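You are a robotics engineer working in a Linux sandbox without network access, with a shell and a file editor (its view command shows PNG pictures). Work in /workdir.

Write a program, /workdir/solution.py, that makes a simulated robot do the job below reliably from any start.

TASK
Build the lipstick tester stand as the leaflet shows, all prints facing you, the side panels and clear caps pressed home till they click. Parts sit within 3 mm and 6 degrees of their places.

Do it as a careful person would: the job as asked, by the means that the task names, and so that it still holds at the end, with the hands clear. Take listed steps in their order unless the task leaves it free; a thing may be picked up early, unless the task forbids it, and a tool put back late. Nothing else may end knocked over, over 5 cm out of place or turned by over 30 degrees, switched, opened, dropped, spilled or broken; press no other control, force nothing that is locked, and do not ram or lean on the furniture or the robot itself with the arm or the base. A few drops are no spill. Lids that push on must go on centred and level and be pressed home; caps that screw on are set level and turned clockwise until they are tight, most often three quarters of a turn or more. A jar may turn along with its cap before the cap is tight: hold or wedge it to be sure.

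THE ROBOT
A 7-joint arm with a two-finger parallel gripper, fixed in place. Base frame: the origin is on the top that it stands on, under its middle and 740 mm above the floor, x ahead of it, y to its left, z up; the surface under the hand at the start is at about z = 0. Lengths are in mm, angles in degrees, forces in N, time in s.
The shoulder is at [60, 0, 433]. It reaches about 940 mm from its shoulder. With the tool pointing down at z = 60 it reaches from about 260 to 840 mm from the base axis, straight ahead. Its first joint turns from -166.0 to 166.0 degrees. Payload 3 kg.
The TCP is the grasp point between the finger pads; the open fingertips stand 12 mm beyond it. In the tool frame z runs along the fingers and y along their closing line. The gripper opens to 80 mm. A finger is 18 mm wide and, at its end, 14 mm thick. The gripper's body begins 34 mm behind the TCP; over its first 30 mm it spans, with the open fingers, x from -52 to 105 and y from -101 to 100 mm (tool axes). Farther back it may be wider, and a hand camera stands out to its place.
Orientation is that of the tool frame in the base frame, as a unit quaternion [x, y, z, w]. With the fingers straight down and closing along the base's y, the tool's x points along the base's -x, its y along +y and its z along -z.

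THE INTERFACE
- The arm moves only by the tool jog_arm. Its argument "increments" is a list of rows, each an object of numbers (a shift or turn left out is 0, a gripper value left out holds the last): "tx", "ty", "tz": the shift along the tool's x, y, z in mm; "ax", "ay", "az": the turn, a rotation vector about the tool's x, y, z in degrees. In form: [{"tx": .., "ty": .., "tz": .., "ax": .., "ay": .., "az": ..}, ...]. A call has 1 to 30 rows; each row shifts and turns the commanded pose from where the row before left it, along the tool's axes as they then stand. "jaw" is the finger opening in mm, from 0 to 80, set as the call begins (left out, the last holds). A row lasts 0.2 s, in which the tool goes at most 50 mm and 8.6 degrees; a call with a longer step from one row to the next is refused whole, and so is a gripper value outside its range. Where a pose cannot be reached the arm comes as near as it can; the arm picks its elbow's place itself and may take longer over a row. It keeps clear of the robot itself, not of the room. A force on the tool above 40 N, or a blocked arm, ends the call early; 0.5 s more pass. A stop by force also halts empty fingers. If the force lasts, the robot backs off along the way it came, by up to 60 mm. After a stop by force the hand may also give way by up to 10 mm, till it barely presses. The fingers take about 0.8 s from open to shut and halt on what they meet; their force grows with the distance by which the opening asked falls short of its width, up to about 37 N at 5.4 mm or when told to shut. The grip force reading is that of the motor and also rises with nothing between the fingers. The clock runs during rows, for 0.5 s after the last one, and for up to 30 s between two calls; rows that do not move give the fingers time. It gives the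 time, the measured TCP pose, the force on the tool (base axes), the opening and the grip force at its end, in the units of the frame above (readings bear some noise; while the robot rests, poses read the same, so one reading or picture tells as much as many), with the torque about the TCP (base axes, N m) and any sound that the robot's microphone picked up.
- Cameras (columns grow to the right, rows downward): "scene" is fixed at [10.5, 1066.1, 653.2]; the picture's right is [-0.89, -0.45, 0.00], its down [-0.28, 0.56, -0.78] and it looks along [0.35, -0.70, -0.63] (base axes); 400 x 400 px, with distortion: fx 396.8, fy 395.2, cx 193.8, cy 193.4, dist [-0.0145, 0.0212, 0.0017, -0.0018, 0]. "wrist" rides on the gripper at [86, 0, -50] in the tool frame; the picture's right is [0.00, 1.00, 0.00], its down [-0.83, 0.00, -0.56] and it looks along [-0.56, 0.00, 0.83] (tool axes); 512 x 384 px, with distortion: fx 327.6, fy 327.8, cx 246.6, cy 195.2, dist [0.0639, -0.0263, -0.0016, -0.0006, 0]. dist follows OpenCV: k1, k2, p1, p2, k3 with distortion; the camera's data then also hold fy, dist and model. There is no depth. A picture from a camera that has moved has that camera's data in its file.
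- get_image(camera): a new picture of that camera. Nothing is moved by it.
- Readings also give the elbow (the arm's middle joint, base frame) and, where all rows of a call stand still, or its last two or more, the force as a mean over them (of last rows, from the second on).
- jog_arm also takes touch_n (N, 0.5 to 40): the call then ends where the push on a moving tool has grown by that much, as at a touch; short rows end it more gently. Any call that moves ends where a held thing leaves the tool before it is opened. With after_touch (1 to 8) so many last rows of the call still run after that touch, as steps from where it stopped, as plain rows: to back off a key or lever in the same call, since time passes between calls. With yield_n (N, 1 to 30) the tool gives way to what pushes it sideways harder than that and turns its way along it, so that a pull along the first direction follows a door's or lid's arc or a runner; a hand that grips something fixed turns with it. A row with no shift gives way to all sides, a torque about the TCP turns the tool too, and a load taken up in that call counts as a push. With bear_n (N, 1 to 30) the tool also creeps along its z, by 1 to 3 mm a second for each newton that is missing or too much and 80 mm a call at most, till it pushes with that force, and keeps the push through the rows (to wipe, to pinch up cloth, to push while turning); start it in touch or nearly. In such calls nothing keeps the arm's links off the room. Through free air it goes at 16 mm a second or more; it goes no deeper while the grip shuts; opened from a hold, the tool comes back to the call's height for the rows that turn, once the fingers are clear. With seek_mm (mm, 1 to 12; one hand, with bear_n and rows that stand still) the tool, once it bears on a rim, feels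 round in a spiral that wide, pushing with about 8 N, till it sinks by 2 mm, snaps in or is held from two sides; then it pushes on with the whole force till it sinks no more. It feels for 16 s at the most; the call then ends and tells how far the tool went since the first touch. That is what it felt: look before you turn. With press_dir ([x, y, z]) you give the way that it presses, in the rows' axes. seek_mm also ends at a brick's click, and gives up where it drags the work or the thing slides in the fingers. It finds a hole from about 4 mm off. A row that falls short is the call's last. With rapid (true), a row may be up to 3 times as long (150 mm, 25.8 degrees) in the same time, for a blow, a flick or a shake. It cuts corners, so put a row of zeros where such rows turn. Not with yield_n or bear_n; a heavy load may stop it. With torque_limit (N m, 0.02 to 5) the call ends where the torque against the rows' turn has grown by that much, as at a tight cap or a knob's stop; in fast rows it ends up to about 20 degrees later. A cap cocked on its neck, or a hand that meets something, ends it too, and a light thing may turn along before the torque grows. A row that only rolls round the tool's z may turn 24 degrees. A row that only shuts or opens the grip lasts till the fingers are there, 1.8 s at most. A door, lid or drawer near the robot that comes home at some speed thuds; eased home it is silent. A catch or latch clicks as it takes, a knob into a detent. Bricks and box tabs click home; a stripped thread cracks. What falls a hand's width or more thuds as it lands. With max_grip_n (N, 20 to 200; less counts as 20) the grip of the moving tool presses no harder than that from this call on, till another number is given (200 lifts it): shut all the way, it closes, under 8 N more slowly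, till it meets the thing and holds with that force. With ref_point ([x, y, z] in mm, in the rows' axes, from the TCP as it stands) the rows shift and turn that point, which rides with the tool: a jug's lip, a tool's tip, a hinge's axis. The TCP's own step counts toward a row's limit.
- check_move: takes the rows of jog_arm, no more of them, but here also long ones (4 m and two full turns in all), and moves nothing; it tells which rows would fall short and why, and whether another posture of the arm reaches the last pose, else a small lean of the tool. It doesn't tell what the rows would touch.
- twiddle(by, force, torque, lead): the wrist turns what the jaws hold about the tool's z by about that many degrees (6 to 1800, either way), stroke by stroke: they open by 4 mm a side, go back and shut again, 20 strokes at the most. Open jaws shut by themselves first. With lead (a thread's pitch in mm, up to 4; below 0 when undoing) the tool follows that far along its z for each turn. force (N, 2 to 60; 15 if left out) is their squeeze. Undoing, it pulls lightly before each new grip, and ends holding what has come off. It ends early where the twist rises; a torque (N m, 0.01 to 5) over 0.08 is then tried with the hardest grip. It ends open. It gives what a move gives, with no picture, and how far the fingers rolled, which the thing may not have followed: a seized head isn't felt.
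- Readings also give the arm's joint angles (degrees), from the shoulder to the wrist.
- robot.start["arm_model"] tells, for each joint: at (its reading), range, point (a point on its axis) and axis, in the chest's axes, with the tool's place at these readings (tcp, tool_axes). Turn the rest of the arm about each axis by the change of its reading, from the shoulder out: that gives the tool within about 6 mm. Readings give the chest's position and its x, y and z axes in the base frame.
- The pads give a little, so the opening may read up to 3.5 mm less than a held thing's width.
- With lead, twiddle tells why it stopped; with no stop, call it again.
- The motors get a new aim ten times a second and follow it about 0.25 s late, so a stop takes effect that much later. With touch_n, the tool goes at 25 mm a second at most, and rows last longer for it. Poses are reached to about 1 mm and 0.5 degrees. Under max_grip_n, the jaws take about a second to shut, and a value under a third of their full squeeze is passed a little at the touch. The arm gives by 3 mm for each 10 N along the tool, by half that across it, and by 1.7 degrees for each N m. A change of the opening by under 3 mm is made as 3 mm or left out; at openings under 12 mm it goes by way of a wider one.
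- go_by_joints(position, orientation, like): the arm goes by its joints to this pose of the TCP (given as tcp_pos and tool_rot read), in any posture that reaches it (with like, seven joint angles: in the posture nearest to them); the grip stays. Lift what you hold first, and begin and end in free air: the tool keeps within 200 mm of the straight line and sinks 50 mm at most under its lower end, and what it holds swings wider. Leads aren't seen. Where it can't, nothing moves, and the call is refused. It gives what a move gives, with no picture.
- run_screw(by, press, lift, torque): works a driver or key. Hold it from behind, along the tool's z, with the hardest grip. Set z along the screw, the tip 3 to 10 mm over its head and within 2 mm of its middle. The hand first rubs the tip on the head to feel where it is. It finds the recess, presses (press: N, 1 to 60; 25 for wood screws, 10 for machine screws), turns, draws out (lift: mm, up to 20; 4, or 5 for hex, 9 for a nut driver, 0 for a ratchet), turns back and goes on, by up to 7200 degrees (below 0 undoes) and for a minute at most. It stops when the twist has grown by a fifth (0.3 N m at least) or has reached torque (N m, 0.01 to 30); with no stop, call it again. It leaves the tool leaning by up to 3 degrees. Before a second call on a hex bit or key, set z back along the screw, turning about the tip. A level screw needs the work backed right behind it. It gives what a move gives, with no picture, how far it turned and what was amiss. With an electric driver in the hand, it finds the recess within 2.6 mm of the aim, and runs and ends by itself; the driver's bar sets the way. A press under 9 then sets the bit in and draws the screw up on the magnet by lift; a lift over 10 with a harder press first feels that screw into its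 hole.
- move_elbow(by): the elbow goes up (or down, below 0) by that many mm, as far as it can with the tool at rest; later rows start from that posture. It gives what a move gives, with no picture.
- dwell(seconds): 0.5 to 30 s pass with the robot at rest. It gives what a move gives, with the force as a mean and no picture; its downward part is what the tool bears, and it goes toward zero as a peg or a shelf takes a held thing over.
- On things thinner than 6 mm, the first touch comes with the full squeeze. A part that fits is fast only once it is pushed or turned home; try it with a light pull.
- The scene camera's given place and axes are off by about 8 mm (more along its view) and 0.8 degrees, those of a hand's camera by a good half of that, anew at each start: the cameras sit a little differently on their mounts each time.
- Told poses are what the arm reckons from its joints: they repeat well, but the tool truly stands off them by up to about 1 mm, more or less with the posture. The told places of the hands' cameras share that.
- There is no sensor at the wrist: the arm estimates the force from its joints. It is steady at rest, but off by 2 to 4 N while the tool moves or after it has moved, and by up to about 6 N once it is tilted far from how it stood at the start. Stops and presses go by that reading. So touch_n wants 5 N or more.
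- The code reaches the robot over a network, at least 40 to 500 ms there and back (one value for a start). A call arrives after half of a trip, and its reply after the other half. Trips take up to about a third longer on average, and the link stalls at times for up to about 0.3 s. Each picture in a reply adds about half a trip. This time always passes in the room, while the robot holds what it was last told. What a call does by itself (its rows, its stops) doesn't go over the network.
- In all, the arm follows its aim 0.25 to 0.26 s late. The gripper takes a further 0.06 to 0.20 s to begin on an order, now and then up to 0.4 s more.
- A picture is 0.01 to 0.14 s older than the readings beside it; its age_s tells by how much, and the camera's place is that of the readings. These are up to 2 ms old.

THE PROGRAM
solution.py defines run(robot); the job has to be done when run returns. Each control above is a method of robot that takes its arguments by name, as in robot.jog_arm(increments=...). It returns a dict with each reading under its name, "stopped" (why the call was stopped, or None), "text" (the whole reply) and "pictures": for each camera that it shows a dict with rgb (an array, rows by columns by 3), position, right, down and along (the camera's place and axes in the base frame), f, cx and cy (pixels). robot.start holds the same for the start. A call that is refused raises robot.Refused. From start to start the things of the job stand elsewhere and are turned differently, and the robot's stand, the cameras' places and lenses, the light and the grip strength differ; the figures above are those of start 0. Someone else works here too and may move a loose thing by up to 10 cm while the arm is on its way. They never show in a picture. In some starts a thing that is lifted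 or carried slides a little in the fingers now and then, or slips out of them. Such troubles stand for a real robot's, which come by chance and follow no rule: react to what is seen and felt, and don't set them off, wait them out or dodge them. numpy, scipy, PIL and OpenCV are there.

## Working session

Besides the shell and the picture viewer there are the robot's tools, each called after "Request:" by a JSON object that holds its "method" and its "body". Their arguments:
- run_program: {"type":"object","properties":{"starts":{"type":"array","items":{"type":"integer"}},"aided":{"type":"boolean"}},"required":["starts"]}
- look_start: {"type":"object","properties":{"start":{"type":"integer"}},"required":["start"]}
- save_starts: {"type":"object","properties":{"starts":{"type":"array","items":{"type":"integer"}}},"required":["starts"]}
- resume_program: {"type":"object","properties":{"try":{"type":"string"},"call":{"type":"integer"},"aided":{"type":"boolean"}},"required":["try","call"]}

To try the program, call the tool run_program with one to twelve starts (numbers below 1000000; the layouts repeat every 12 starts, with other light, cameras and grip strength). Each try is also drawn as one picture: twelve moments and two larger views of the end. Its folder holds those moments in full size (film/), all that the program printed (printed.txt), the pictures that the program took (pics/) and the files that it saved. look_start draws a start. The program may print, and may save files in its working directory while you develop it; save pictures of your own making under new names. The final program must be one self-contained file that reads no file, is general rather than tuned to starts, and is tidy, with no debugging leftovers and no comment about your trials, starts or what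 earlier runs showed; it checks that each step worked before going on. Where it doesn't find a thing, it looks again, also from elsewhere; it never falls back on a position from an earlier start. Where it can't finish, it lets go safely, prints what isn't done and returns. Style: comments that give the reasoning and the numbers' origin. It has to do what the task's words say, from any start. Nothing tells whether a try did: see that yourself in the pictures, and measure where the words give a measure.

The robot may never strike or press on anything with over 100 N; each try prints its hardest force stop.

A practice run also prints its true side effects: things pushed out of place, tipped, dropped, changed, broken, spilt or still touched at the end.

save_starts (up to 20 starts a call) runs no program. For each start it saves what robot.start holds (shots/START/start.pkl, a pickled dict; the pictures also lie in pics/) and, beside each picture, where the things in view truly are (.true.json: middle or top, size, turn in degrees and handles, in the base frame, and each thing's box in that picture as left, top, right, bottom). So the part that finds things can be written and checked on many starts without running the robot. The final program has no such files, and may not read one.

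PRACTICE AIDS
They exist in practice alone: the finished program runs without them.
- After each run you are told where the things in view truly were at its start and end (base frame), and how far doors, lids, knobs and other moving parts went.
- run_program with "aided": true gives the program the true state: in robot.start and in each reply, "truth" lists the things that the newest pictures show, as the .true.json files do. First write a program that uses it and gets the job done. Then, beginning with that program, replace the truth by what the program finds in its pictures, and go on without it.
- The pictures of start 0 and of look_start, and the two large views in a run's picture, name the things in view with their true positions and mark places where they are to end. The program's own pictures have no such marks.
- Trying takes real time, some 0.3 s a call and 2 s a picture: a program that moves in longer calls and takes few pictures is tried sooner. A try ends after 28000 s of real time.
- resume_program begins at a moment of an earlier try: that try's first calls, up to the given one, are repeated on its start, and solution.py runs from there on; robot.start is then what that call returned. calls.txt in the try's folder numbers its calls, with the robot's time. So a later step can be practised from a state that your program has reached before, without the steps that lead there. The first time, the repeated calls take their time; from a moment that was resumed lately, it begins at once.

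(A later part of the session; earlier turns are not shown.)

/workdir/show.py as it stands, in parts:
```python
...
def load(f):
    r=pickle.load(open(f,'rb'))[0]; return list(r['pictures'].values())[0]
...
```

View /workdir/v/c.png

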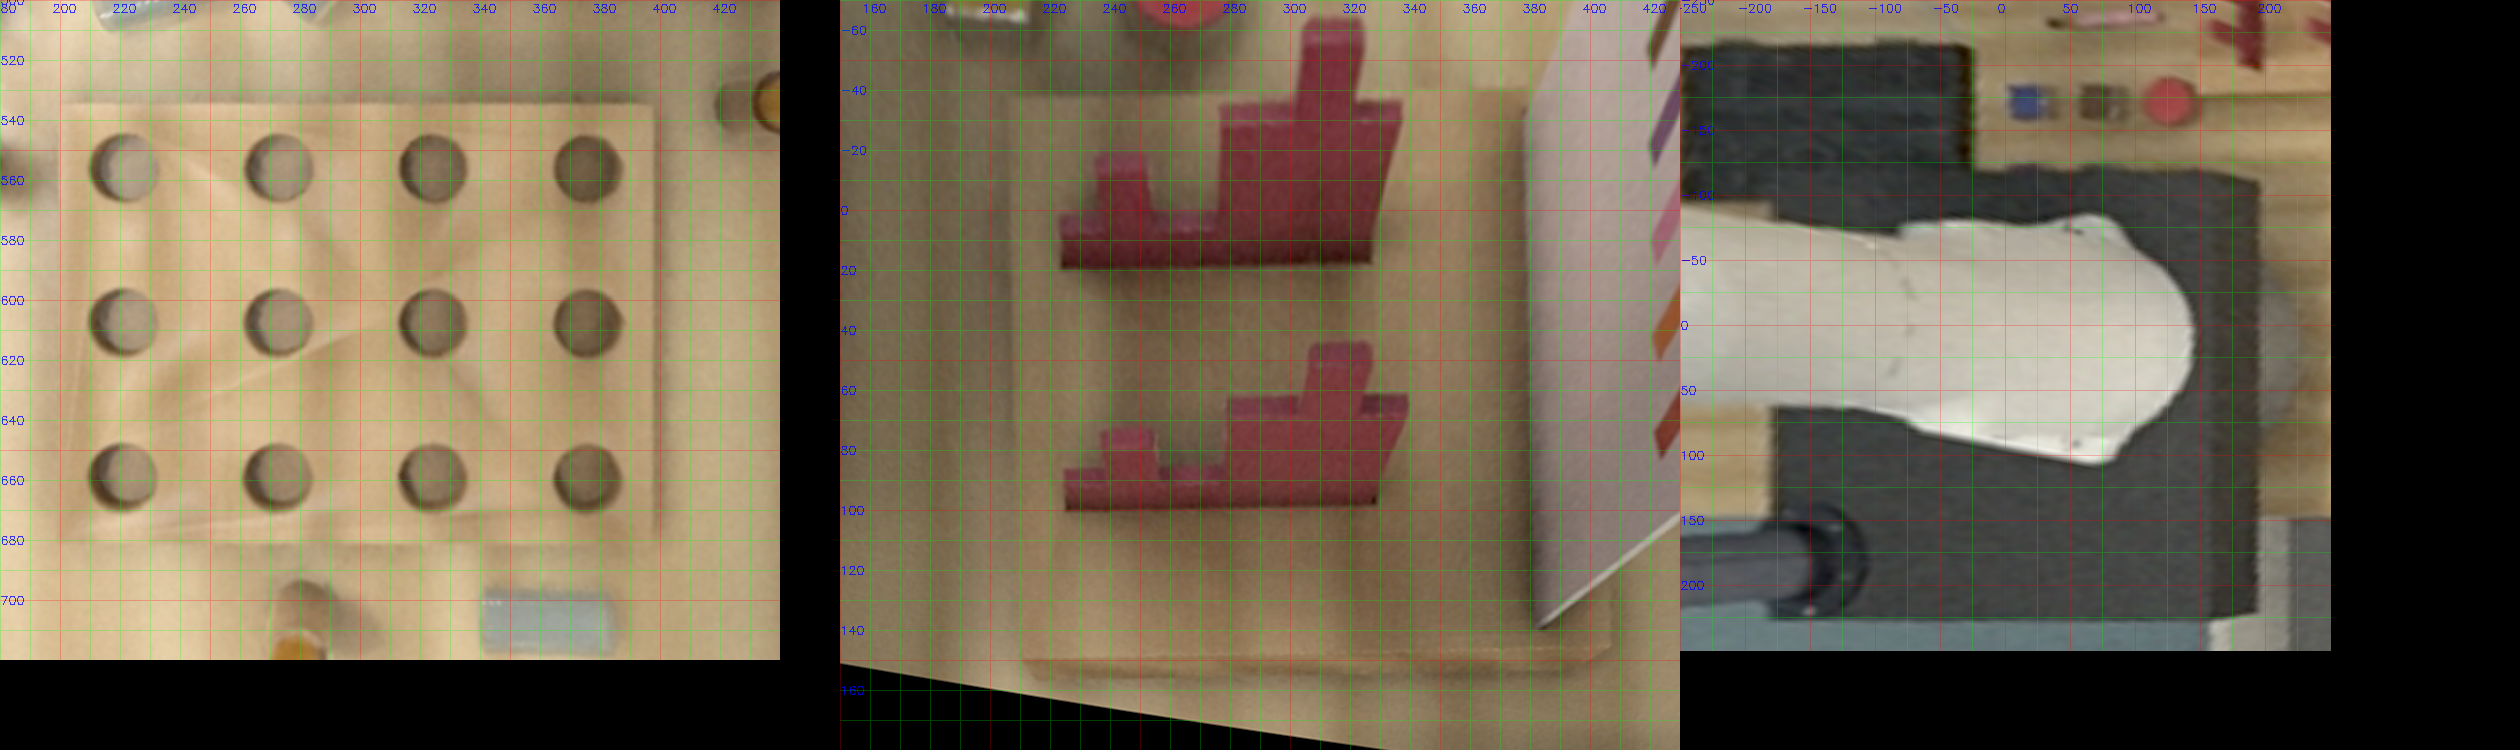

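```bash
cd /workdir; mkdir -p src; cat > src/a_shapes.py <<'E'
"""Build the lipstick tester stand as its leaflet shows.

The hand camera is first calibrated on the plinth. Every part is then found by
its colours, measured by fitting its outline, picked with a grasp that also
suits its place, measured again in the fingers, felt into its seat and checked.
A part that was moved or dropped is simply looked for again.

Units are mm, degrees and N. A pose is a 4 x 4 matrix in the base frame. Each
part's own frame has its origin under its middle, z up and its print facing -y.
"""
from collections import namedtuple

import cv2
import numpy as np
from scipy.ndimage import gaussian_filter1d
from scipy.optimize import least_squares
from scipy.spatial.transform import Rotation


# ------------------------------------------------------------------ geometry

def shift(x=0.0, y=0.0, z=0.0):
    T = np.eye(4)
    T[:3, 3] = x, y, z
    return T


def turn(axis, degrees):
    return rigid(Rotation.from_euler(axis, degrees, degrees=True).as_matrix())


def rigid(R, p=(0, 0, 0)):
    T = shift(*p)
    T[:3, :3] = R
    return T


def twist(v):
    """The pose for a shift v[:3] and a rotation vector v[3:]."""
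    return rigid(cv2.Rodrigues(np.radians(v[3:6]))[0], v[:3])


def untwist(T):
    return np.r_[T[:3, 3], Rotation.from_matrix(T[:3, :3]).as_rotvec(degrees=True)]


def inv(T):
    return np.linalg.inv(T)


def apply(T, points):
    """Points moved by one pose, or by each of a stack of poses."""
    moved = np.asarray(points) @ np.swapaxes(T[..., :3, :3], -1, -2)
    return moved + (T[:3, 3] if T.ndim == 2 else T[:, None, :3, 3])


def norm(v):
    return np.sqrt(np.sum(np.square(v), axis=-1))


def unit(v):
    return v / np.maximum(norm(v), 1e-9)[..., None]


def heading(v):
    return np.degrees(np.arctan2(v[1], v[0]))


def angle(a, b):
    return np.degrees(np.arccos(np.clip(unit(a) @ unit(b), -1, 1)))


def raised(T, height):
    return shift(z=height) @ T


def hand_down(yaw, lean=0.0):
    """Tool axes, fingers down, the camera looking towards `yaw`. A positive
    lean swings the fingertips that way too, and so lowers the camera."""
    return turn('z', yaw) @ turn('y', 180 - lean)


# -------------------------------------------------------------------- shapes

class Solid(namedtuple('Solid', 'round centre half colour')):
    """A box, or a cylinder along z."""

    def distance(self, points):
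        d = np.abs(points - self.centre.astype(points.dtype))
        x, y, z = (d[..., i] for i in range(3))
        z = z - self.half[2]
        if self.round:
            x = y = np.hypot(x, y) - self.half[0]
            outside = np.hypot(np.maximum(x, 0), np.maximum(z, 0))
        else:
            x, y = x - self.half[0], y - self.half[1]
            outside = np.sqrt(sum(np.maximum(c, 0) ** 2 for c in (x, y, z)))
        return outside + np.minimum(np.maximum(np.maximum(x, y), z), 0)

    def skin(self, step):
        """Points about `step` apart on the surface, edges included."""
        x, y, z = (np.linspace(-1, 1, int(np.ceil(2 * h / step)) + 1) for h in self.half)
        if self.round:
            a = np.linspace(0, 2 * np.pi, max(8, int(6.3 * self.half[0] / step)), endpoint=False)
            grid = np.array([(np.cos(t), np.sin(t), h) for t in a for h in z] + [(0, 0, -1), (0, 0, 1)])
        else:
            grid = np.stack(np.meshgrid(x, y, z), -1).reshape(-1, 3)
            grid = grid[np.abs(grid).max(1) == 1]
        return self.centre + grid * self.half

    def span(self, eye, rays):
        """Where the lines eye + t * ray enter and leave; enter > leave for a miss."""
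        eye = eye - self.centre
        safe = np.where(np.abs(rays) < 1e-9, 1e-9, rays)
        a, b = (-self.half - eye) / safe, (self.half - eye) / safe
        enter, leave = np.minimum(a, b), np.maximum(a, b)
        if not self.round:
            return enter.max(-1), leave.min(-1)
        flat = np.sum(safe[..., :2] ** 2, -1)
        middle = -(safe[..., :2] @ eye[:2]) / flat
        square = middle ** 2 - (eye[:2] @ eye[:2] - self.half[0] ** 2) / flat
        reach = np.where(square > 0, np.sqrt(np.abs(square)), -1e9)
        return np.maximum(enter[..., 2], middle - reach), np.minimum(leave[..., 2], middle + reach)


def box(x, y, z, colour=None):
    """Each of x, y and z is a range, or a width about zero."""
    spans = np.array([s if np.ndim(s) else (-s / 2, s / 2) for s in (x, y, z)], float)
    return Solid(False, spans.mean(1), np.diff(spans)[:, 0] / 2, colour)


def rod(diameter, z, colour=None):
    return box(diameter, diameter, z, colour)._replace(round=True)


# The kit, measured on rectified close-ups from the calibrated hand camera.
SHADES = ('violet', 'cocoa', 'sand', 'ruby', 'coral', 'peony')
SHAPES = {
    'plinth': [box(286.6, 143.6, (0, 20), 'black')],
    'panel': [box(6, 100, (0, 26), 'maroon'), box(6, (0, 50), (0, 62), 'maroon'),
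              box(6, (-36, -20), (0, 48), 'maroon'), box(6, (20, 36), (0, 84), 'maroon')],
    'white': [box(216, 34, (0, 18), 'white')],
    'grey': [box(216, 34, (0, 18), 'grey')],
    'cap': [rod(21, (0, 44), 'clear')],
    'pot': [rod(40, (0, 44), 'teal'), rod(41, (44, 54.5), 'white')],
    'card': [box(170, 3, (0, 200), 'card')],
    'tray': [box(197, 147, (0, 18), 'wood')],
    'rack': [box(188, (-68, 130), (0, 26), 'wood')],
    'leaflet': [box(423, (0, 4), (0, 303), 'white')],
    'easel': [box(423, (70, 230), (0, 130))],
    'mount': [box((-190, 146), (-131, 213), (60, 100)), rod(270, (0, 60))],
    'column': [rod(165, (100, 500))],
    'pole': [rod(80, (100, 1200))],
}
SHAPES.update({shade: [rod(21, (0, 36), shade), rod(16, (36, 56), 'gold'), rod(12, (56, 72), shade)]
               for shade in SHADES})


class Thing:
    def __init__(self, kind, pose, margin=0.0):
        self.kind, self.pose = kind, pose
        self.solids = SHAPES[kind]
        self.margin = margin  # how much more room it needs, being less well known
        self.fixed = False  # true once it is a part of the stand
        self.round = self.solids[0].round
        self.height = max(s.centre[2] + s.half[2] for s in self.solids)

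    def skin(self, step=10):
        return np.vstack([s.skin(step) for s in self.solids])

    def middle(self):
        return apply(self.pose, [0, 0, self.height / 2])

    def upright(self):
        return self.pose[2, 2] > 0.9

    def distance(self, points):
        local = apply(inv(self.pose).astype(points.dtype), points)
        return np.min([s.distance(local) for s in self.solids], axis=0) - self.margin


# The hand in the tool frame, from the given figures and pictures of its sides:
# palm, body, the block opposite the camera, the camera and its stalk.
HAND = np.vstack([
    box(38, 196, (-40, -34)).skin(9), box(46, 206, (-60, -44)).skin(14),
    box(60, 206, (-115, -75)).skin(25), box((-54, -30), 34, (-82, -45)).skin(9),
    apply(shift(94, 0, -66) @ turn('y', -34), box(26, 30, 26).skin(9)),
    apply(shift(55, 0, -85) @ turn('y', -25), box(60, 10, 10).skin(10)),
    box(88, (-92, 60), (-165, -115)).skin(28)])
FINGER = np.vstack([box(18, (0, 14), (-8, 12)).skin(5), box(20, (6, 22), (-18, -14)).skin(7),
                    box(21, (12, 27), (-34, -23)).skin(7)])


def fingers(opening):
    one = FINGER + [0, opening / 2, 0]
    return np.vstack([one, one * [1, -1, 1]])


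def room_around(points, things, enough=30.0):
    """For each of a stack of point sets, its least distance to the things."""
    points = points.astype(np.float32)
    room = np.full(len(points), enough)
    for thing in things:
        corners = apply(thing.pose, thing.skin(1e3))
        pad = enough + thing.margin + 0.1 * thing.solids[0].half[0] * thing.round
        low, high = corners.min(0) - pad, corners.max(0) + pad
        near = points[..., 2] < high[2]
        for i in range(2):
            near &= (points[..., i] > low[i]) & (points[..., i] < high[i])
        if near.any():
            np.minimum.at(room, np.nonzero(near)[0], thing.distance(points[near]))
    return room
E
cat > src/b_arm.py <<'E'


# ---------------------------------------------------------------- kinematics

class Kinematics:
    """The arm as robot.start describes it. Joint angles are in degrees, and
    every method takes a stack of them, to weigh many candidates at once."""

    def __init__(self, start):
        model = start['arm_model']
        chest = shift(*start['chest position'])
        self.at = np.array(model['at'])
        self.low, self.high = np.array(model['range']).T
        self.points = apply(chest, model['point'])
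        self.axes = unit(np.array(model['axis']))
        tool_axes = Rotation.from_matrix(np.array(model['tool_axes']).T).as_matrix()
        self.tool = chest @ rigid(tool_axes, model['tcp'])
        self.shoulder = self.points[0]

    def forward(self, q):
        """The tool's poses, and a point and the direction of each joint's axis."""
        R, t = np.tile(np.eye(3), (len(q), 1, 1)), np.zeros((len(q), 3))
        points, axes = [], []
        for point, axis, change in zip(self.points, self.axes, np.radians(q - self.at).T):
            points.append(R @ point + t)
            axes.append(R @ axis)
            K, change = np.cross(np.eye(3), axis), change[:, None, None]
            R = R @ (np.eye(3) + np.sin(change) * K + (1 - np.cos(change)) * (K @ K))
            t = points[-1] - R @ point
        T = np.tile(np.eye(4), (len(q), 1, 1))
        T[:, :3, :3], T[:, :3, 3] = R, t
        return T @ self.tool, np.stack(points, 1), np.stack(axes, 1)

    def solve(self, goals, q, rounds=30):
        """Damped least squares from the postures q. The spare freedom keeps
        the elbow up and the joints off their limits. Gives q and if it fits."""
        q = np.array(np.broadcast_to(q, (len(goals), 7)))
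        for k in range(rounds + 1):
            T, points, axes = self.forward(q)
            spin = Rotation.from_matrix(goals[:, :3, :3] @ T[:, :3, :3].transpose(0, 2, 1))
            miss = np.hstack([(goals - T)[:, :3, 3] / 300, spin.as_rotvec()])
            if k == rounds:
                return q, norm(miss) < 0.002
            J = np.concatenate([np.cross(axes, T[:, None, :3, 3] - points) / 300, axes], 2)
            pull = np.maximum(self.low + 15 - q, 0) - np.maximum(q - self.high + 15, 0)
            weight = (pull != 0) * 1.0
            pull[:, 2], weight[:, 2] = -q[:, 2], 0.1
            weight *= 0.03 * 0.7 ** k if k < rounds - 5 else 0
            damping = 1e-5 + 0.1 * np.sum(miss ** 2, 1)
            normal = J @ J.transpose(0, 2, 1) + (weight + damping[:, None])[:, None] * np.eye(7)
            want = J @ miss[..., None] + (weight * np.radians(pull))[..., None]
            step = np.degrees(np.linalg.solve(normal, want)[..., 0])
            step *= np.minimum(1, 30 / (np.abs(step).max(1) + 1e-9))[:, None]
            q = np.clip(q + step, self.low + 0.5, self.high - 0.5)

    def postures(self, goals):
        """The easiest posture for each goal and its strain, infinite if there
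        is none. Wrist bent either way and straight are tried in turn."""
        best, strain = np.zeros((len(goals), 7)), np.full(len(goals), np.inf)
        for swing, bend in ((0, 0), (-25, 70), (25, -70)):
            todo = np.nonzero(strain > 3)[0]
            if not len(todo):
                break
            wrist = goals[todo, :3, 3] - 200 * goals[todo, :3, 2] - self.shoulder
            q = np.tile([0.0, 25, swing, 115, bend, 40, 0], (len(todo), 1))
            q[:, 0] = heading(wrist.T) - swing
            rest = inv(self.forward(q)[0]) @ goals[todo]
            roll = np.degrees(np.arctan2(rest[:, 1, 0] - rest[:, 0, 1], rest[:, 0, 0] + rest[:, 1, 1]))
            lowest = (self.low[6] + self.high[6]) / 2 - 180
            q[:, 6] = (roll - lowest) % 360 + lowest
            q, fits = self.solve(goals[todo], q)
            new = np.where(fits, self.strain(q), np.inf)
            better = new < strain[todo]
            best[todo[better]], strain[todo[better]] = q[better], new[better]
        return best, strain

    def strain(self, q):
        """Grows near a joint's limit, with a swung elbow and with a straight one."""
        spare = np.minimum(q - self.low, self.high - q)
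        spare[:, 3] = np.minimum(spare[:, 3], 0.6 * np.abs(q[:, 3] - 27))
        return np.sum(np.maximum(1 - spare / 15, 0) ** 2, 1) * 8 + np.abs(q[:, 2]) / 25


# -------------------------------------------------------------------- motion

class Trouble(Exception):
    """A step did not work out; the caller looks again and tries anew."""


class Arm:
    """Moves the tool, keeping clear of `things`."""

    def __init__(self, robot):
        self.robot = robot
        self.kin = Kinematics(robot.start)
        self.things = [Thing('mount', shift(), 4), Thing('pole', shift(-150, 180)),
                       Thing('column', shift(*self.kin.shoulder[:2]), 10)]
        self.held = self.hold = None  # the thing in the fingers, and its pose in the tool frame
        self.take(robot.start)
        self.aim = self.pose

    def take(self, reply):
        self.reply = reply
        self.pose = rigid(Rotation.from_quat(reply['tool_rot']).as_matrix(), reply['tcp_pos'])
        self.q = np.array(reply['joint angles'])
        self.width = reply['width']
        self.force = np.array(reply['ft_force'])
        return reply

    def obstacles(self, but=()):
        return [t for t in self.things if t is not self.held and t not in but]

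    def hand_room(self, poses, opening, but=(), enough=30.0):
        """Room around the hand. The fingertips may come right down to the table."""
        body, tips = apply(poses, HAND), apply(poses, fingers(opening))
        room = room_around(np.hstack([body, tips]), self.obstacles(but), enough)
        room = np.minimum(room, 2 * body[..., 2].min(1))
        return np.where(tips[..., 2].min(1) < 0, -1, room)

    def link_room(self, q):
        """Room around the wrist and forearm (some 65 mm in radius), and
        between the hand and the upper arm."""
        T, joints, _ = self.kin.forward(q)
        elbow, wrist, flange = joints[:, 3], joints[:, 5], joints[:, 6]
        beside = flange - 107 * T[:, :3, 2]
        links = np.stack([elbow + (wrist - elbow) * s for s in np.linspace(0, 1, 8)]
                         + [beside, beside - 40 * T[:, :3, 2]], 1)
        outer = [t for t in self.obstacles() if t.kind != 'column']
        room = np.minimum(room_around(links, outer, 100.0), links[..., 2].min(1)) - 68
        upper = np.stack([joints[:, 1] + (elbow - joints[:, 1]) * s for s in (0.2, 0.5, 0.8)], 1)
        gaps = norm(apply(T, HAND[::12])[:, :, None] - upper[:, None])
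        return np.minimum(room, gaps.min((1, 2)) - 85)

    def path_room(self, q):
        """Room at each posture of a free move, for the load too."""
        poses = self.kin.forward(q)[0]
        points = [HAND[::2], fingers(self.width)[::2]]
        if self.held:
            points.append(apply(self.hold, self.held.skin(12)))
        points = apply(poses, np.vstack(points))
        room = np.minimum(room_around(points, self.obstacles()), points[..., 2].min(1))
        return np.minimum(room, self.link_room(q))

    def jog(self, goals, step=30.0, still=0, **options):
        """Go through the poses in straight lines, then stand for `still` rows."""
        rows, here = [], self.aim
        for goal in np.reshape(goals, (-1, 4, 4)):
            way = untwist(inv(here) @ goal)
            count = int(np.ceil(max(norm(way[:3]) / step, norm(way[3:]) / 7, 1e-6)))
            stops = [twist(way * k / count) for k in range(count + 1)]
            rows += [untwist(inv(a) @ b) for a, b in zip(stops, stops[1:])]
            here = goal
        rows += [np.zeros(6)] * still
        rows = [dict(zip(('tx', 'ty', 'tz', 'ax', 'ay', 'az'), map(float, row))) for row in rows]
        for first in range(0, len(rows), 30):
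            if self.take(self.robot.jog_arm(increments=rows[first:first + 30], **options))['stopped']:
                break
        feeling = self.reply['stopped'] or 'bear_n' in options or 'yield_n' in options
        self.aim = self.pose if feeling or not self.is_at(here, 4) else here
        return self.reply

    def is_at(self, goal, within):
        miss = untwist(inv(self.pose) @ goal)
        return norm(miss[:3]) < within and norm(miss[3:]) < within

    def line(self, goal, step=30.0, **options):
        self.jog(goal, step, **options)
        if not self.is_at(goal, 4):
            raise Trouble(f"a move fell short ({self.reply['stopped']})")

    def jaws(self, opening, still=1, **options):
        return self.jog(self.aim, still=still, jaw=float(opening), **options)

    def swing(self, q):
        """Go to the posture q by the joints."""
        goal = self.kin.forward(q[None])[0][0]
        self.take(self.robot.go_by_joints(
            position=goal[:3, 3].tolist(), like=q.tolist(),
            orientation=Rotation.from_matrix(goal[:3, :3]).as_quat().tolist()))
        self.aim = self.pose
        if not self.is_at(goal, 6):
            raise Trouble(f"a move fell short ({self.reply['stopped']})")

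    def routes(self, goal, q_goal):
        """Free ways to the goal, lowest first, so that a load has least far to
        fall: straight up, across by the joints, and straight down."""
        heights = np.array([0, 25, 55, 90, 130, 180, 240, 300.0])
        ends = []
        for pose, q in ((self.pose, self.q), (goal, q_goal)):
            above, fits = self.kin.solve(np.array([raised(pose, h) for h in heights]), q, 14)
            above[0], fits[0] = q, True
            room = self.path_room(above)
            good = np.logical_and.accumulate(fits & (room >= min(room[0], 10) - 3))
            ends.append([end for end in zip(heights, above, room)][:good.sum()])
        # In the high posture the tool is about 430 mm up, over all on the table.
        high = [np.r_[(q[0] + q[2]), -10, 0, 130, 0, 60, q[6]] for q in (self.q, q_goal)]
        ways = [(max(a[0] + self.pose[2, 3], b[0] + goal[2, 3]) + 0.3 * (a[0] + b[0]) + 300 * len(via), a, via, b)
                for a in ends[0] for b in ends[1] for via in ([], high[:1], high[1:], high)
                if abs(a[0] + self.pose[2, 3] - b[0] - goal[2, 3]) < 70
                or (a is ends[0][-1] or b is ends[1][-1]) or a[0] + b[0] == 0]
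        for _, a, via, b in sorted(ways, key=lambda way: way[0]):
            stops = [a[1], *via, b[1]]
            q = np.vstack([np.linspace(s, e, int(np.abs(e - s).max() / 2.5) + 3) for s, e in zip(stops, stops[1:])])
            tcp = self.kin.forward(q)[0][:, :3, 3]
            # 20 mm are wanted, except near ends that are themselves tighter.
            need = np.minimum(20, np.minimum(a[2] - 2 + 0.3 * norm(tcp - tcp[0]),
                                             b[2] - 2 + 0.3 * norm(tcp - tcp[-1])))
            if min(a[2], b[2]) > 10 and all((self.path_room(q[k::4]) >= need[k::4]).all() for k in (2, 0, 1, 3)
                                            if len(q) > k):
                yield a[0], stops[1:]

    def travel(self, goal, q_goal=None):
        """Go to a pose in free air."""
        if q_goal is None:
            q, strain = self.kin.postures(goal[None])
            if not np.isfinite(strain[0]):
                raise Trouble('a pose is out of reach')
            q_goal = q[0]
        if np.abs(q_goal - self.q).max() < 25:
            room = self.path_room(np.linspace(self.q, q_goal, 8))
            if room.min() > min(room[0], room[-1], 14) - 1:
                return self.line(goal)
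        start = self.pose
        for lift, stops in self.routes(goal, q_goal):
            if lift:
                self.line(raised(start, lift))
            try:
                for q in stops:
                    self.swing(q)
            except self.robot.Refused:
                if self.is_at(raised(start, lift), 4) and self.is_at(start, lift + 4):
                    continue
                raise Trouble('a move was refused') from None
            return self.line(goal)
        raise Trouble('there is no free way')
E
cat > dev.py <<'E'
# development helpers: logging proxy and truth
import pickle,time,json
class Log:
    def __init__(s,robot,verbose=True):
        s._r=robot; s.start=robot.start; s.Refused=robot.Refused; s.n=0; s.verbose=verbose; s.last=robot.start; s.f=open('log.pkl','wb'); s.t0=time.time(); s.tag=''
        pickle.dump((0,'start',{},robot.start,''),s.f)
    def __getattr__(s,name):
        def call(**k):
            r=getattr(s._r,name)(**k); s.n+=1; pickle.dump((s.n,name,k,r,s.tag),s.f); s.f.flush()
            if 'tcp_pos' in r: s.last=r
            if r.get('truth'): s.truth=r['truth']
            return r
        return call
def readlog(d):
    out=[]
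    with open(d+'/log.pkl','rb') as f:
        while True:
            try: out.append(pickle.load(f))
            except Exception: return out
KIND={'lipstick stand plinth':'plinth','white tier bar':'white','grey tier bar':'grey','header card':'card','applicator pot':'pot','stepped side panel':'panel','clear lipstick cap':'cap'}
def kind_of(t): return KIND.get(t['name'],t['name'].split()[0])
def truth_pose(t):
    from core import shift,turn
    c=t['centre']
    if t['tilt']<20: return shift(c[0],c[1],t['foot_top_z'][0])@turn('z',t['yaw'])
    return shift(*c)@turn('z',t['yaw'])@turn('y',t['tilt'])@shift(z=-t['size'][2]/2)
def start_truth(n):
    T={}
    for c in('scene','wrist'):
        for t in json.load(open(f'/workdir/shots/{n%12}/pics/000_{c}.true.json'))['things']: T[(t['name'],tuple(t['centre']))]=t
    return list(T.values())
E
cat > build.sh <<'E'
cd /workdir; cat src/*.py > core.py
E
sh build.sh
cat > solution.py <<'E'
import sys,time
sys.path.insert(0,'/workdir')
from core import *
from dev import *
def run(robot):
    robot=Log(robot); arm=Arm(robot); rng=np.random.default_rng(int(robot.start['tcp_pos'][0]*10))
    T={(t['name'],tuple(t['centre'])):t for t in robot.start['truth']}
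    things=[Thing(kind_of(t),truth_pose(t)) for t in T.values()]; arm.things+=things
    P=[t for t in things if t.kind=='plinth'][0].pose; py=heading(P[:3,0])
    arm.things+=[Thing('leaflet',P@shift(55,135)@turn('x',-25),35),Thing('easel',P@shift(55,135),30)]
    CAM=shift(86,0,-50.7)@turn('y',-34.3)
    def view(tg,d,yaws,leans,tag):
        C=np.array([shift(*tg)@hand_down(y,l)@turn('y',-34.3)@shift(z=-d)@inv(CAM) for y in yaws for l in leans])
        q,s=arm.kin.postures(C); ok=np.isfinite(s)
        s[ok]+=np.where(arm.path_room(q[ok])<20,np.inf,0)+np.abs(q[ok]-arm.q).max(1)/60
        i=s.argmin()
        if not np.isfinite(s[i]): print('no view',tag); return
        t=time.time()
        try: arm.travel(C[i],q[i])
        except Trouble as e: print(tag,e); return
        robot.tag=tag; robot.get_image(camera='wrist')
    c=apply(P,[0,0,20])
    for dy,l in((90,-10),(150,-20),(210,-15),(270,-10)): view(c,290,[py+dy+k for k in(-10,0,10)],[l,l-10],'cal')
    for x,y in((250,-30),(60,-240),(-200,-250),(-300,40)):
        tg=apply(P,[x,y,0]); view(tg,470,heading(tg)+np.array([-20,0,20]),[-10,-20,0],'survey')
    for t in sorted(things,key=lambda t:heading(t.middle())):
        if t.kind=='plinth': continue
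        d={'card':330,'white':260,'grey':260,'panel':200}.get(t.kind,165)
        view(t.middle(),d,rng.uniform(0,360,10) if t.kind!='cap' else heading(t.pose[:3,2])+np.array([0,180,30,210]),[rng.uniform(-20,10),0],t.kind)
    print(robot.n,time.time()-robot.t0,time.process_time())
E
```

```text
(no output)
```

Request:
{"method": "run_program", "body": {"starts": [1,3], "aided": true}}

```text
start 1: the program ran to its end; ended at 77 s after 57 calls; force stops 0; side effects: none; picture: runs/007_start1/film.png
truly, at the start (base frame, mm): lipstick stand plinth middle [585.0, 46.0, 10.0], turned -135.0 degrees; white tier bar middle [383.0, 232.0, 9.0], turned -18.0 degrees; ruby tester lipstick middle [594.0, 228.0, 38.0], turned 79.0 degrees; coral tester lipstick middle [700.0, -1.0, 38.0], turned -9.0 degrees; peony tester lipstick middle [836.0, 217.0, 38.0], turned -93.0 degrees; grey tier bar middle [480.0, 121.0, 9.0], turned -135.0 degrees; violet tester lipstick middle [457.0, 391.0, 38.0], turned -144.0 degrees; cocoa tester lipstick middle [492.0, 296.0, 38.0], turned -35.0 degrees; sand tester lipstick middle [885.0, 266.0, 38.0], turned -69.0 degrees; header card middle [394.0, -154.0, 104.0], turned -136.0 degrees; applicator pot middle [316.0, 126.0, 27.0], turned 99.0 degrees; stepped side panel middle [350.0, -49.0, 58.0], turned -136.0 degrees; stepped side panel middle [292.0, -104.0, 58.0], turned -136.0 degrees; clear lipstick cap middle [548.0, 260.0, 11.0], turned 43.0 degrees; clear lipstick cap middle [505.0, 451.0, 11.0], turned -152.0 degrees; clear lipstick cap middle [579.0, 435.0, 11.0], turned -147.0 degrees
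truly, at the end (base frame, mm): lipstick stand plinth middle [585.0, 46.0, 10.0], turned -135.0 degrees; white tier bar middle [383.0, 232.0, 9.0], turned -18.0 degrees; ruby tester lipstick middle [594.0, 228.0, 38.0], turned 79.0 degrees; coral tester lipstick middle [700.0, -1.0, 38.0], turned -9.0 degrees; peony tester lipstick middle [836.0, 217.0, 38.0], turned -93.0 degrees; grey tier bar middle [480.0, 121.0, 9.0], turned -135.0 degrees; violet tester lipstick middle [457.0, 391.0, 38.0], turned -144.0 degrees; cocoa tester lipstick middle [492.0, 296.0, 38.0], turned -35.0 degrees; sand tester lipstick middle [885.0, 266.0, 38.0], turned -69.0 degrees; header card middle [394.0, -154.0, 104.0], turned -136.0 degrees; applicator pot middle [316.0, 126.0, 27.0], turned 99.0 degrees; stepped side panel middle [350.0, -49.0, 58.0], turned -136.0 degrees; stepped side panel middle [292.0, -104.0, 58.0], turned -136.0 degrees; clear lipstick cap middle [548.0, 260.0, 11.0], turned 43.0 degrees; clear lipstick cap middle [505.0, 451.0, 11.0], turned -152.0 degrees; clear lipstick cap middle [579.0, 435.0, 11.0], turned -147.0 degrees
panel there is no free way
no view sand
no view cap
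57 53.526503562927246 2.278130773

start 3: the program ran to its end; ended at 72 s after 62 calls; force stops 0; side effects: none; picture: runs/007_start3/film.png
truly, at the start (base frame, mm): lipstick stand plinth middle [349.0, -391.0, 10.0], turned -180.0 degrees; white tier bar middle [331.0, -165.0, 9.0], turned 175.0 degrees; ruby tester lipstick middle [713.0, -215.0, 38.0], turned 89.0 degrees; coral tester lipstick middle [485.0, -237.0, 38.0], turned 149.0 degrees; peony tester lipstick middle [546.0, -178.0, 38.0], turned 90.0 degrees; grey tier bar middle [308.0, -252.0, 9.0], turned 178.0 degrees; violet tester lipstick middle [622.0, -468.0, 38.0], turned -132.0 degrees; cocoa tester lipstick middle [686.0, -534.0, 38.0], turned 87.0 degrees; sand tester lipstick middle [490.0, -123.0, 38.0], turned 171.0 degrees; header card middle [78.0, -364.0, 104.0], turned 179.0 degrees; applicator pot middle [177.0, -100.0, 27.0], turned 20.0 degrees; stepped side panel middle [119.0, -258.0, 58.0], turned 179.0 degrees; stepped side panel middle [39.0, -257.0, 58.0], turned 179.0 degrees; clear lipstick cap middle [732.0, -314.0, 11.0], turned -35.0 degrees; clear lipstick cap middle [541.0, -460.0, 11.0], turned 16.0 degrees; clear lipstick cap middle [613.0, -119.0, 11.0], turned 46.0 degrees
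truly, at the end (base frame, mm): lipstick stand plinth middle [349.0, -391.0, 10.0], turned -180.0 degrees; white tier bar middle [331.0, -165.0, 9.0], turned 175.0 degrees; ruby tester lipstick middle [713.0, -215.0, 38.0], turned 89.0 degrees; peony tester lipstick middle [546.0, -178.0, 38.0], turned 90.0 degrees; violet tester lipstick middle [622.0, -468.0, 38.0], turned -132.0 degrees; cocoa tester lipstick middle [686.0, -534.0, 38.0], turned 87.0 degrees; sand tester lipstick middle [490.0, -123.0, 38.0], turned 171.0 degrees; header card middle [78.0, -364.0, 104.0], turned 179.0 degrees; applicator pot middle [177.0, -100.0, 27.0], turned 20.0 degrees; stepped side panel middle [119.0, -258.0, 58.0], turned 179.0 degrees; stepped side panel middle [39.0, -257.0, 58.0], turned 179.0 degrees; clear lipstick cap middle [732.0, -314.0, 11.0], turned -35.0 degrees; clear lipstick cap middle [541.0, -460.0, 11.0], turned 16.0 degrees; clear lipstick cap middle [613.0, -119.0, 11.0], turned 46.0 degrees; clear lipstick cap middle [691.0, -483.0, 11.0], turned 2.0 degrees; clear lipstick cap middle [570.0, -33.0, 11.0], turned 64.0 degrees
no view survey
no view panel
no view pot
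62 53.03249740600586 2.101478622
```

```bash
cd /workdir; cat > ex.py <<'E'
from core import *
from dev import *
np.set_printoptions(suppress=True,linewidth=200,precision=2)
P=shift(380.72,346.77,0)@turn('z',-89.9)
def setup(robot):
    global arm,rob
    rob=Log(robot); arm=Arm(rob)
    arm.things+=[Thing(kind_of(t),truth_pose(t)) for t in start_truth(0)]
    arm.things+=[Thing('leaflet',P@shift(60,140)@turn('x',-25),10),Thing('easel',P@shift(60,140),10),Thing('tray',shift(299,607.5)),Thing('rack',shift(276,56)@turn('z',-91))]
    return rob,arm
def get(kind,i=0): return [t for t in arm.things if t.kind==kind][i]
def say(tag,ref=None):
    r=arm.reply; extra=[l for l in r['text'].split('\n') if l.split(':')[0] not in('time','tcp_pos','tool_rot','ft_force','torque','width','finger_force','joint angles','elbow','chest position','chest axes',"joints allow a turn about the tool's z of")]
    d=''
    if ref is not None: d=np.r_[P[:3,:3].T@(arm.pose-ref)[:3,3],P[:3,:3].T@untwist(arm.pose@inv(ref))[3:]]
    print(rob.n,tag,d,'F',r['ft_force'],'w',r['width'],r['finger_force'],extra)
def snap(tag,show=None):
    rob.tag=tag; r=rob.get_image(camera='wrist'); rob.tag=''
    if show: print('   ',[(t['centre'],t['yaw'],t['tilt']) for t in r['truth'] if kind_of(t)==show])
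def pick(t,G,opening,spin=0,up=25):
    T=t.pose@turn('z',spin)@G
    arm.jaws(opening); arm.travel(raised(T,60)); snap('pre'); arm.line(T); arm.jaws(0,max_grip_n=200); say('grip',T)
    arm.held,arm.hold=t,inv(G); arm.line(raised(T,up)); say('lift',T)
    return T
E
cat > solution.py <<'E'
import sys,time
sys.path.insert(0,'/workdir')
from ex import *
def run(robot):
    rob,arm=setup(robot)
    T=shift(200,160+300,0)@hand_down(60); T=shift(60,450,0)@hand_down(80)
    arm.jaws(0); arm.travel(raised(T,40)); arm.line(raised(T,18)); say('above',T)
    arm.jog(raised(T,0),step=1,touch_n=5); say('touch',T); arm.jog(arm.aim,still=3); say('rest',T); arm.line(raised(T,40))
    G=shift(0,10,53)@hand_down(90)
    for i,x,off in((0,-123.5,0),(1,66.5,1.5)):
        t=get('panel',i); pick(t,G,24)
        T=P@shift(x,-11.5,10)@G; To=P@shift(x+off,-11.5,10)@G
        arm.travel(raised(To,35)); snap('hover','panel'); arm.line(raised(To,13)); say('near',T)
        arm.jog(raised(To,-3),step=2,touch_n=6); say('touch',T)
        if off:
            arm.jog(arm.aim,still=2,bear_n=10,seek_mm=3); say('seek',T)
        arm.jog(arm.aim,still=8,bear_n=25); say('bear',T)
        arm.jog(arm.aim,still=2); say('rest',T)
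        arm.jaws(24); say('open',T); t.pose=P@shift(x,-11.5,10); arm.held=None; arm.line(raised(T,60)); snap('after','panel')
E
```

```text
(no output)
```

Request:
{"method": "run_program", "body": {"starts": [0], "aided": true}}

```text
start 0: the program crashed; ended at 14 s after 8 calls; force stops 0; side effects: none; picture: runs/008_start0/film.png
truly, at the start (base frame, mm): lipstick stand plinth middle [381.0, 347.0, 10.0], turned -90.0 degrees; white tier bar middle [198.0, 327.0, 9.0], turned -88.0 degrees; ruby tester lipstick middle [164.0, 555.0, 38.0], turned 131.0 degrees; coral tester lipstick middle [135.0, 652.0, 38.0], turned 151.0 degrees; peony tester lipstick middle [482.0, 523.0, 38.0], turned -24.0 degrees; grey tier bar middle [255.0, 350.0, 9.0], turned -90.0 degrees; violet tester lipstick middle [76.0, 707.0, 38.0], turned 88.0 degrees; cocoa tester lipstick middle [434.0, 535.0, 38.0], turned 35.0 degrees; sand tester lipstick middle [280.0, 711.0, 38.0], turned -133.0 degrees; header card middle [383.0, 53.0, 104.0], turned -91.0 degrees; applicator pot middle [141.0, 489.0, 27.0], turned 25.0 degrees; stepped side panel middle [277.0, 96.0, 58.0], turned -91.0 degrees; stepped side panel middle [275.0, 16.0, 58.0], turned -91.0 degrees; clear lipstick cap middle [130.0, 401.0, 11.0], turned 172.0 degrees; clear lipstick cap middle [482.0, 402.0, 11.0], turned -71.0 degrees; clear lipstick cap middle [534.0, 572.0, 11.0], turned -161.0 degrees
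truly, at the end (base frame, mm): lipstick stand plinth middle [381.0, 347.0, 10.0], turned -90.0 degrees; white tier bar middle [198.0, 327.0, 9.0], turned -88.0 degrees; ruby tester lipstick middle [164.0, 555.0, 38.0], turned 131.0 degrees; coral tester lipstick middle [135.0, 652.0, 38.0], turned 151.0 degrees; peony tester lipstick middle [482.0, 523.0, 38.0], turned -24.0 degrees; grey tier bar middle [255.0, 350.0, 9.0], turned -90.0 degrees; violet tester lipstick middle [76.0, 707.0, 38.0], turned 88.0 degrees; cocoa tester lipstick middle [434.0, 535.0, 38.0], turned 35.0 degrees; sand tester lipstick middle [280.0, 711.0, 38.0], turned -133.0 degrees; header card middle [383.0, 53.0, 104.0], turned -91.0 degrees; applicator pot middle [141.0, 489.0, 27.0], turned 25.0 degrees; stepped side panel middle [277.0, 96.0, 58.0], turned -91.0 degrees; stepped side panel middle [275.0, 16.0, 58.0], turned -91.0 degrees; clear lipstick cap middle [130.0, 401.0, 11.0], turned 172.0 degrees; clear lipstick cap middle [482.0, 402.0, 11.0], turned -71.0 degrees; clear lipstick cap middle [534.0, 572.0, 11.0], turned -161.0 degrees
4 above [ 0.1  -1.2  17.8  -0.41 -0.04  0.02] F [-0.7, -0.9, 3.0] w 0.0 25.4 []
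5 touch [-0.   -1.1  12.7  -0.4   0.12  0.02] F [0.9, -0.2, 0.3] w 0.0 24.5 ["stopped in row 9: the force on the tool changed by as much as was asked; the commanded pose now lies on the row's line, as far along as the tool got"]
6 rest [-0.   -1.1  12.7  -0.4   0.12  0.02] F [1.0, -0.1, 0.6] w 0.0 25.3 ['mean force: [0.97, -0.02, 0.39]']
Traceback (most recent call last):
  File "solution.py", line 11, in run
    t=get('panel',i); pick(t,G,24)
                      ~~~~^^^^^^^^
  File "/workdir/ex.py", line 22, in pick
    arm.jaws(opening); arm.travel(raised(T,60)); snap('pre'); arm.line(T); arm.jaws(0,max_grip_n=200); say('grip',T)
                       ~~~~~~~~~~^^^^^^^^^^^^^^
  File "/workdir/core.py", line 447, in travel
    raise Trouble('there is no free way')
core.Trouble: there is no free way
```

```bash
cd /workdir; cat > t1.py <<'E'
from ex import *
import ex
class R: pass
L=readlog('runs/008_start0'); r=R(); r.start=L[0][3]; r.Refused=Exception
import os; os.chdir('/tmp')
rob,arm=setup(r); arm.take(L[-1][3])
G=shift(0,10,53)@hand_down(90)
for i in (0,1):
  for h in (0,30,60,120,180):
    T=raised(get('panel',i).pose@G,h); q,s=arm.kin.postures(T[None])
    print(i,h,q.round(),s,arm.link_room(q),arm.path_room(q),{t.kind:round(float(room_around(apply(T[None],HAND),[t])[0]),1) for t in arm.things if room_around(apply(T[None],HAND),[t])[0]<30})
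E
python3 t1.py
```

```text
0 0 [[  35.   31.   -0.  149.  147.    0. -111.]] [0.02] [32.] [9.] {'panel': 3.0}
0 30 [[ 40.  24.  -0. 156. 124.   0. -83.]] [0.] [32.] [9.06] {}
0 60 [[ 41.  14.   3. 166.  96.  -1. -51.]] [1.83] [32.] [19.26] {}
0 120 [[0. 0. 0. 0. 0. 0. 0.]] [inf] [32.] [30.] {}
0 180 [[0. 0. 0. 0. 0. 0. 0.]] [inf] [32.] [30.] {}
1 0 [[  20.   31.   -3.  152.  149.    3. -131.]] [0.13] [13.23] [9.] {'column': 20.0, 'panel': 3.0}
1 30 [[  19.   24.   -0.  157.  139.    0. -119.]] [0.] [32.] [9.06] {'column': 20.0}
1 60 [[   3.   18.   13.  157.  144.   -7. -128.]] [0.52] [32.] [19.26] {'column': 20.0}
1 120 [[0. 0. 0. 0. 0. 0. 0.]] [inf] [32.] [30.] {'column': 20.0}
1 180 [[0. 0. 0. 0. 0. 0. 0.]] [inf] [32.] [30.] {'column': 20.0}
```

```bash
cd /workdir; python3 - <<'E'
s=open('src/b_arm.py').read()
i=s.index('    def routes(self')
s=s[:i]+'''    def column(self, pose, q):
        """Heights straight above a pose that the arm can rise to, with their postures."""
        heights = np.array([0, 20, 45, 75, 110, 150, 200, 260.0])
        above, fits = self.kin.solve(np.array([raised(pose, h) for h in heights]), q, 14)
        above[0], fits[0] = q, True
        room = self.path_room(above)
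        fits[1:] &= (room[1:] >= min(room[0], 10) - 3) & (np.abs(np.diff(above, axis=0)).max(1) < 35)
        good = np.logical_and.accumulate(fits) & (room > 10)
        return heights[good], above[good]

    def is_free(self, a, b, room_a, room_b):
        """If the joints can go straight from a to b, with 20 mm of room except
        near tighter ends, and within what go_by_joints allows the tool."""
        q = np.linspace(a, b, int(np.abs(b - a).max() / 2.5) + 5)
        tcp = self.kin.forward(q)[0][:, :3, 3]
        if (tcp[:, 2].min() < min(tcp[0, 2], tcp[-1, 2]) - 35
                or norm(tcp - np.linspace(tcp[0], tcp[-1], len(q))).max() > 150):
            return False
        need = np.minimum(20, np.minimum(room_a - 2 + 0.2 * norm(tcp - tcp[0]),
                                         room_b - 2 + 0.2 * norm(tcp - tcp[-1])))
        return all((self.path_room(q[k::4]) >= need[k::4]).all() for k in (2, 0, 1, 3))

    def route(self, goal, q_goal):
        """A free way: straight up, across by the joints, and straight down.
        Low ways come first, so that a load has least far to fall. It is the
        shortest path through a few postures, each leg tested only when needed."""
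        lifts, first = self.column(self.pose, self.q)
        drops, last = self.column(goal, q_goal)
        # In the high posture the tool is about 430 mm up, over all on the table.
        between = self.q + (q_goal - self.q) * self.random.uniform(-0.1, 1.1, (50, 1))
        high = np.array([[q[0] + q[2], -10, 0, 130, 0, 60, q[6] + q[4]] for q in between])
        vias = between + (high - between) * self.random.uniform(0.1, 1, (50, 1))
        vias = np.clip(vias + self.random.normal(0, 8, vias.shape), self.kin.low + 8, self.kin.high - 8)
        nodes = np.vstack([first, last, vias[self.path_room(vias) > 25]])
        room, z = self.path_room(nodes), self.kin.forward(nodes)[0][:, 2, 3]
        queue, done = [(lift, i, (i,)) for i, lift in enumerate(lifts)], set()
        while queue:
            cost, i, path = heapq.heappop(queue)
            if i < 0:
                return lifts[path[0]], nodes[list(path[1:])]
            j = path[max(len(path) - 2, 0)]
            if i in done or (j != i and not self.is_free(nodes[j], nodes[i], room[j], room[i])):
                continue
            done.add(i)
            if 0 <= i - len(first) < len(last):
                heapq.heappush(queue, (cost + drops[i - len(first)], -1, path))
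            for k in set(range(len(first), len(nodes))) - done:
                leg = 150 + np.abs(nodes[k] - nodes[i]).max() + 0.3 * (z[i] + z[k])
                heapq.heappush(queue, (cost + leg, k, path + (k,)))
        raise Trouble('there is no free way')

    def travel(self, goal, q_goal=None):
        """Go to a pose in free air."""
        if q_goal is None:
            q, strain = self.kin.postures(goal[None])
            if not np.isfinite(strain[0]):
                raise Trouble('a pose is out of reach')
            q_goal = q[0]
        near = np.abs(q_goal - self.q).max() < 25
        if near:
            room = self.path_room(np.linspace(self.q, q_goal, 8))
            near = room.min() > min(room[0], room[-1], 14) - 1
        if not near:
            lift, stops = self.route(goal, q_goal)
            if lift:
                self.line(raised(self.pose, lift))
            for q in stops:
                self.swing(q)
        self.line(goal)
'''
s=s.replace('''        self.take(self.robot.go_by_joints(
            position=goal[:3, 3].tolist(), like=q.tolist(),
            orientation=Rotation.from_matrix(goal[:3, :3]).as_quat().tolist()))
''','''        try:
            self.take(self.robot.go_by_joints(
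                position=goal[:3, 3].tolist(), like=q.tolist(),
                orientation=Rotation.from_matrix(goal[:3, :3]).as_quat().tolist()))
        except self.robot.Refused as refusal:
            raise Trouble(f'a move was refused ({refusal})') from None
''')
s=s.replace("        self.take(robot.start)\n","        self.random = np.random.default_rng(0)\n        self.take(robot.start)\n")
s=s.replace("* 8 + np.abs(q[:, 2]) / 25","* 8 + np.abs(q[:, 2]) / 25 + (q[:, 4] / 100) ** 2")
open('src/b_arm.py','w').write(s)
s=open('src/a_shapes.py').read()
s=s.replace("from collections","import heapq\nfrom collections")
open('src/a_shapes.py','w').write(s)
s=open('solution.py').read()
s=s.replace("arm.jog(arm.aim,still=3); say('rest',T);","arm.jog(arm.aim,still=8,bear_n=8); say('rest',T);")
open('solution.py','w').write(s)
E
sh build.sh
```

```text
(no output)
```

Request:
{"method": "run_program", "body": {"starts": [0], "aided": true}}

```text
start 0: the program crashed; ended at 13 s after 8 calls; force stops 0; side effects: none; picture: runs/009_start0/film.png
truly, at the start (base frame, mm): lipstick stand plinth middle [381.0, 347.0, 10.0], turned -90.0 degrees; white tier bar middle [198.0, 327.0, 9.0], turned -88.0 degrees; ruby tester lipstick middle [164.0, 555.0, 38.0], turned 131.0 degrees; coral tester lipstick middle [135.0, 652.0, 38.0], turned 151.0 degrees; peony tester lipstick middle [482.0, 523.0, 38.0], turned -24.0 degrees; grey tier bar middle [255.0, 350.0, 9.0], turned -90.0 degrees; violet tester lipstick middle [76.0, 707.0, 38.0], turned 88.0 degrees; cocoa tester lipstick middle [434.0, 535.0, 38.0], turned 35.0 degrees; sand tester lipstick middle [280.0, 711.0, 38.0], turned -133.0 degrees; header card middle [383.0, 53.0, 104.0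], turned -91.0 degrees; applicator pot middle [141.0, 489.0, 27.0], turned 25.0 degrees; stepped side panel middle [277.0, 96.0, 58.0], turned -91.0 degrees; stepped side panel middle [275.0, 16.0, 58.0], turned -91.0 degrees; clear lipstick cap middle [130.0, 401.0, 11.0], turned 172.0 degrees; clear lipstick cap middle [482.0, 402.0, 11.0], turned -71.0 degrees; clear lipstick cap middle [534.0, 572.0, 11.0], turned -161.0 degrees
truly, at the end (base frame, mm): lipstick stand plinth middle [381.0, 347.0, 10.0], turned -90.0 degrees; white tier bar middle [198.0, 327.0, 9.0], turned -88.0 degrees; ruby tester lipstick middle [164.0, 555.0, 38.0], turned 131.0 degrees; coral tester lipstick middle [135.0, 652.0, 38.0], turned 151.0 degrees; peony tester lipstick middle [482.0, 523.0, 38.0], turned -24.0 degrees; grey tier bar middle [255.0, 350.0, 9.0], turned -90.0 degrees; violet tester lipstick middle [76.0, 707.0, 38.0], turned 88.0 degrees; cocoa tester lipstick middle [434.0, 535.0, 38.0], turned 35.0 degrees; sand tester lipstick middle [280.0, 711.0, 38.0], turned -133.0 degrees; header card middle [383.0, 53.0, 104.0], turned -91.0 degrees; applicator pot middle [141.0, 489.0, 27.0], turned 25.0 degrees; stepped side panel middle [277.0, 96.0, 58.0], turned -91.0 degrees; stepped side panel middle [275.0, 16.0, 58.0], turned -91.0 degrees; clear lipstick cap middle [130.0, 401.0, 11.0], turned 172.0 degrees; clear lipstick cap middle [482.0, 402.0, 11.0], turned -71.0 degrees; clear lipstick cap middle [534.0, 572.0, 11.0], turned -161.0 degrees
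4 above [-0.5  -0.4  18.   -0.15  0.18  0.34] F [0.9, 0.6, 1.0] w 0.0 25.4 []
5 touch [-0.5  -0.3  12.7  -0.13  0.34  0.34] F [0.7, 0.2, 2.8] w 0.0 24.5 ["stopped in row 9: the force on the tool changed by as much as was asked; the commanded pose now lies on the row's line, as far along as the tool got"]
6 rest [-0.5  -0.3  12.7  -0.15  0.18  0.34] F [0.7, -0.3, 5.7] w 0.0 25.3 ['mean force: [0.79, -0.98, 7.38]']
Traceback (most recent call last):
  File "solution.py", line 11, in run
    t=get('panel',i); pick(t,G,24)
                      ~~~~^^^^^^^^
  File "/workdir/ex.py", line 22, in pick
    arm.jaws(opening); arm.travel(raised(T,60)); snap('pre'); arm.line(T); arm.jaws(0,max_grip_n=200); say('grip',T)
                       ~~~~~~~~~~^^^^^^^^^^^^^^
  File "/workdir/core.py", line 464, in travel
    lift, stops = self.route(goal, q_goal)
                  ~~~~~~~~~~^^^^^^^^^^^^^^
  File "/workdir/core.py", line 450, in route
    raise Trouble('there is no free way')
core.Trouble: there is no free way
```

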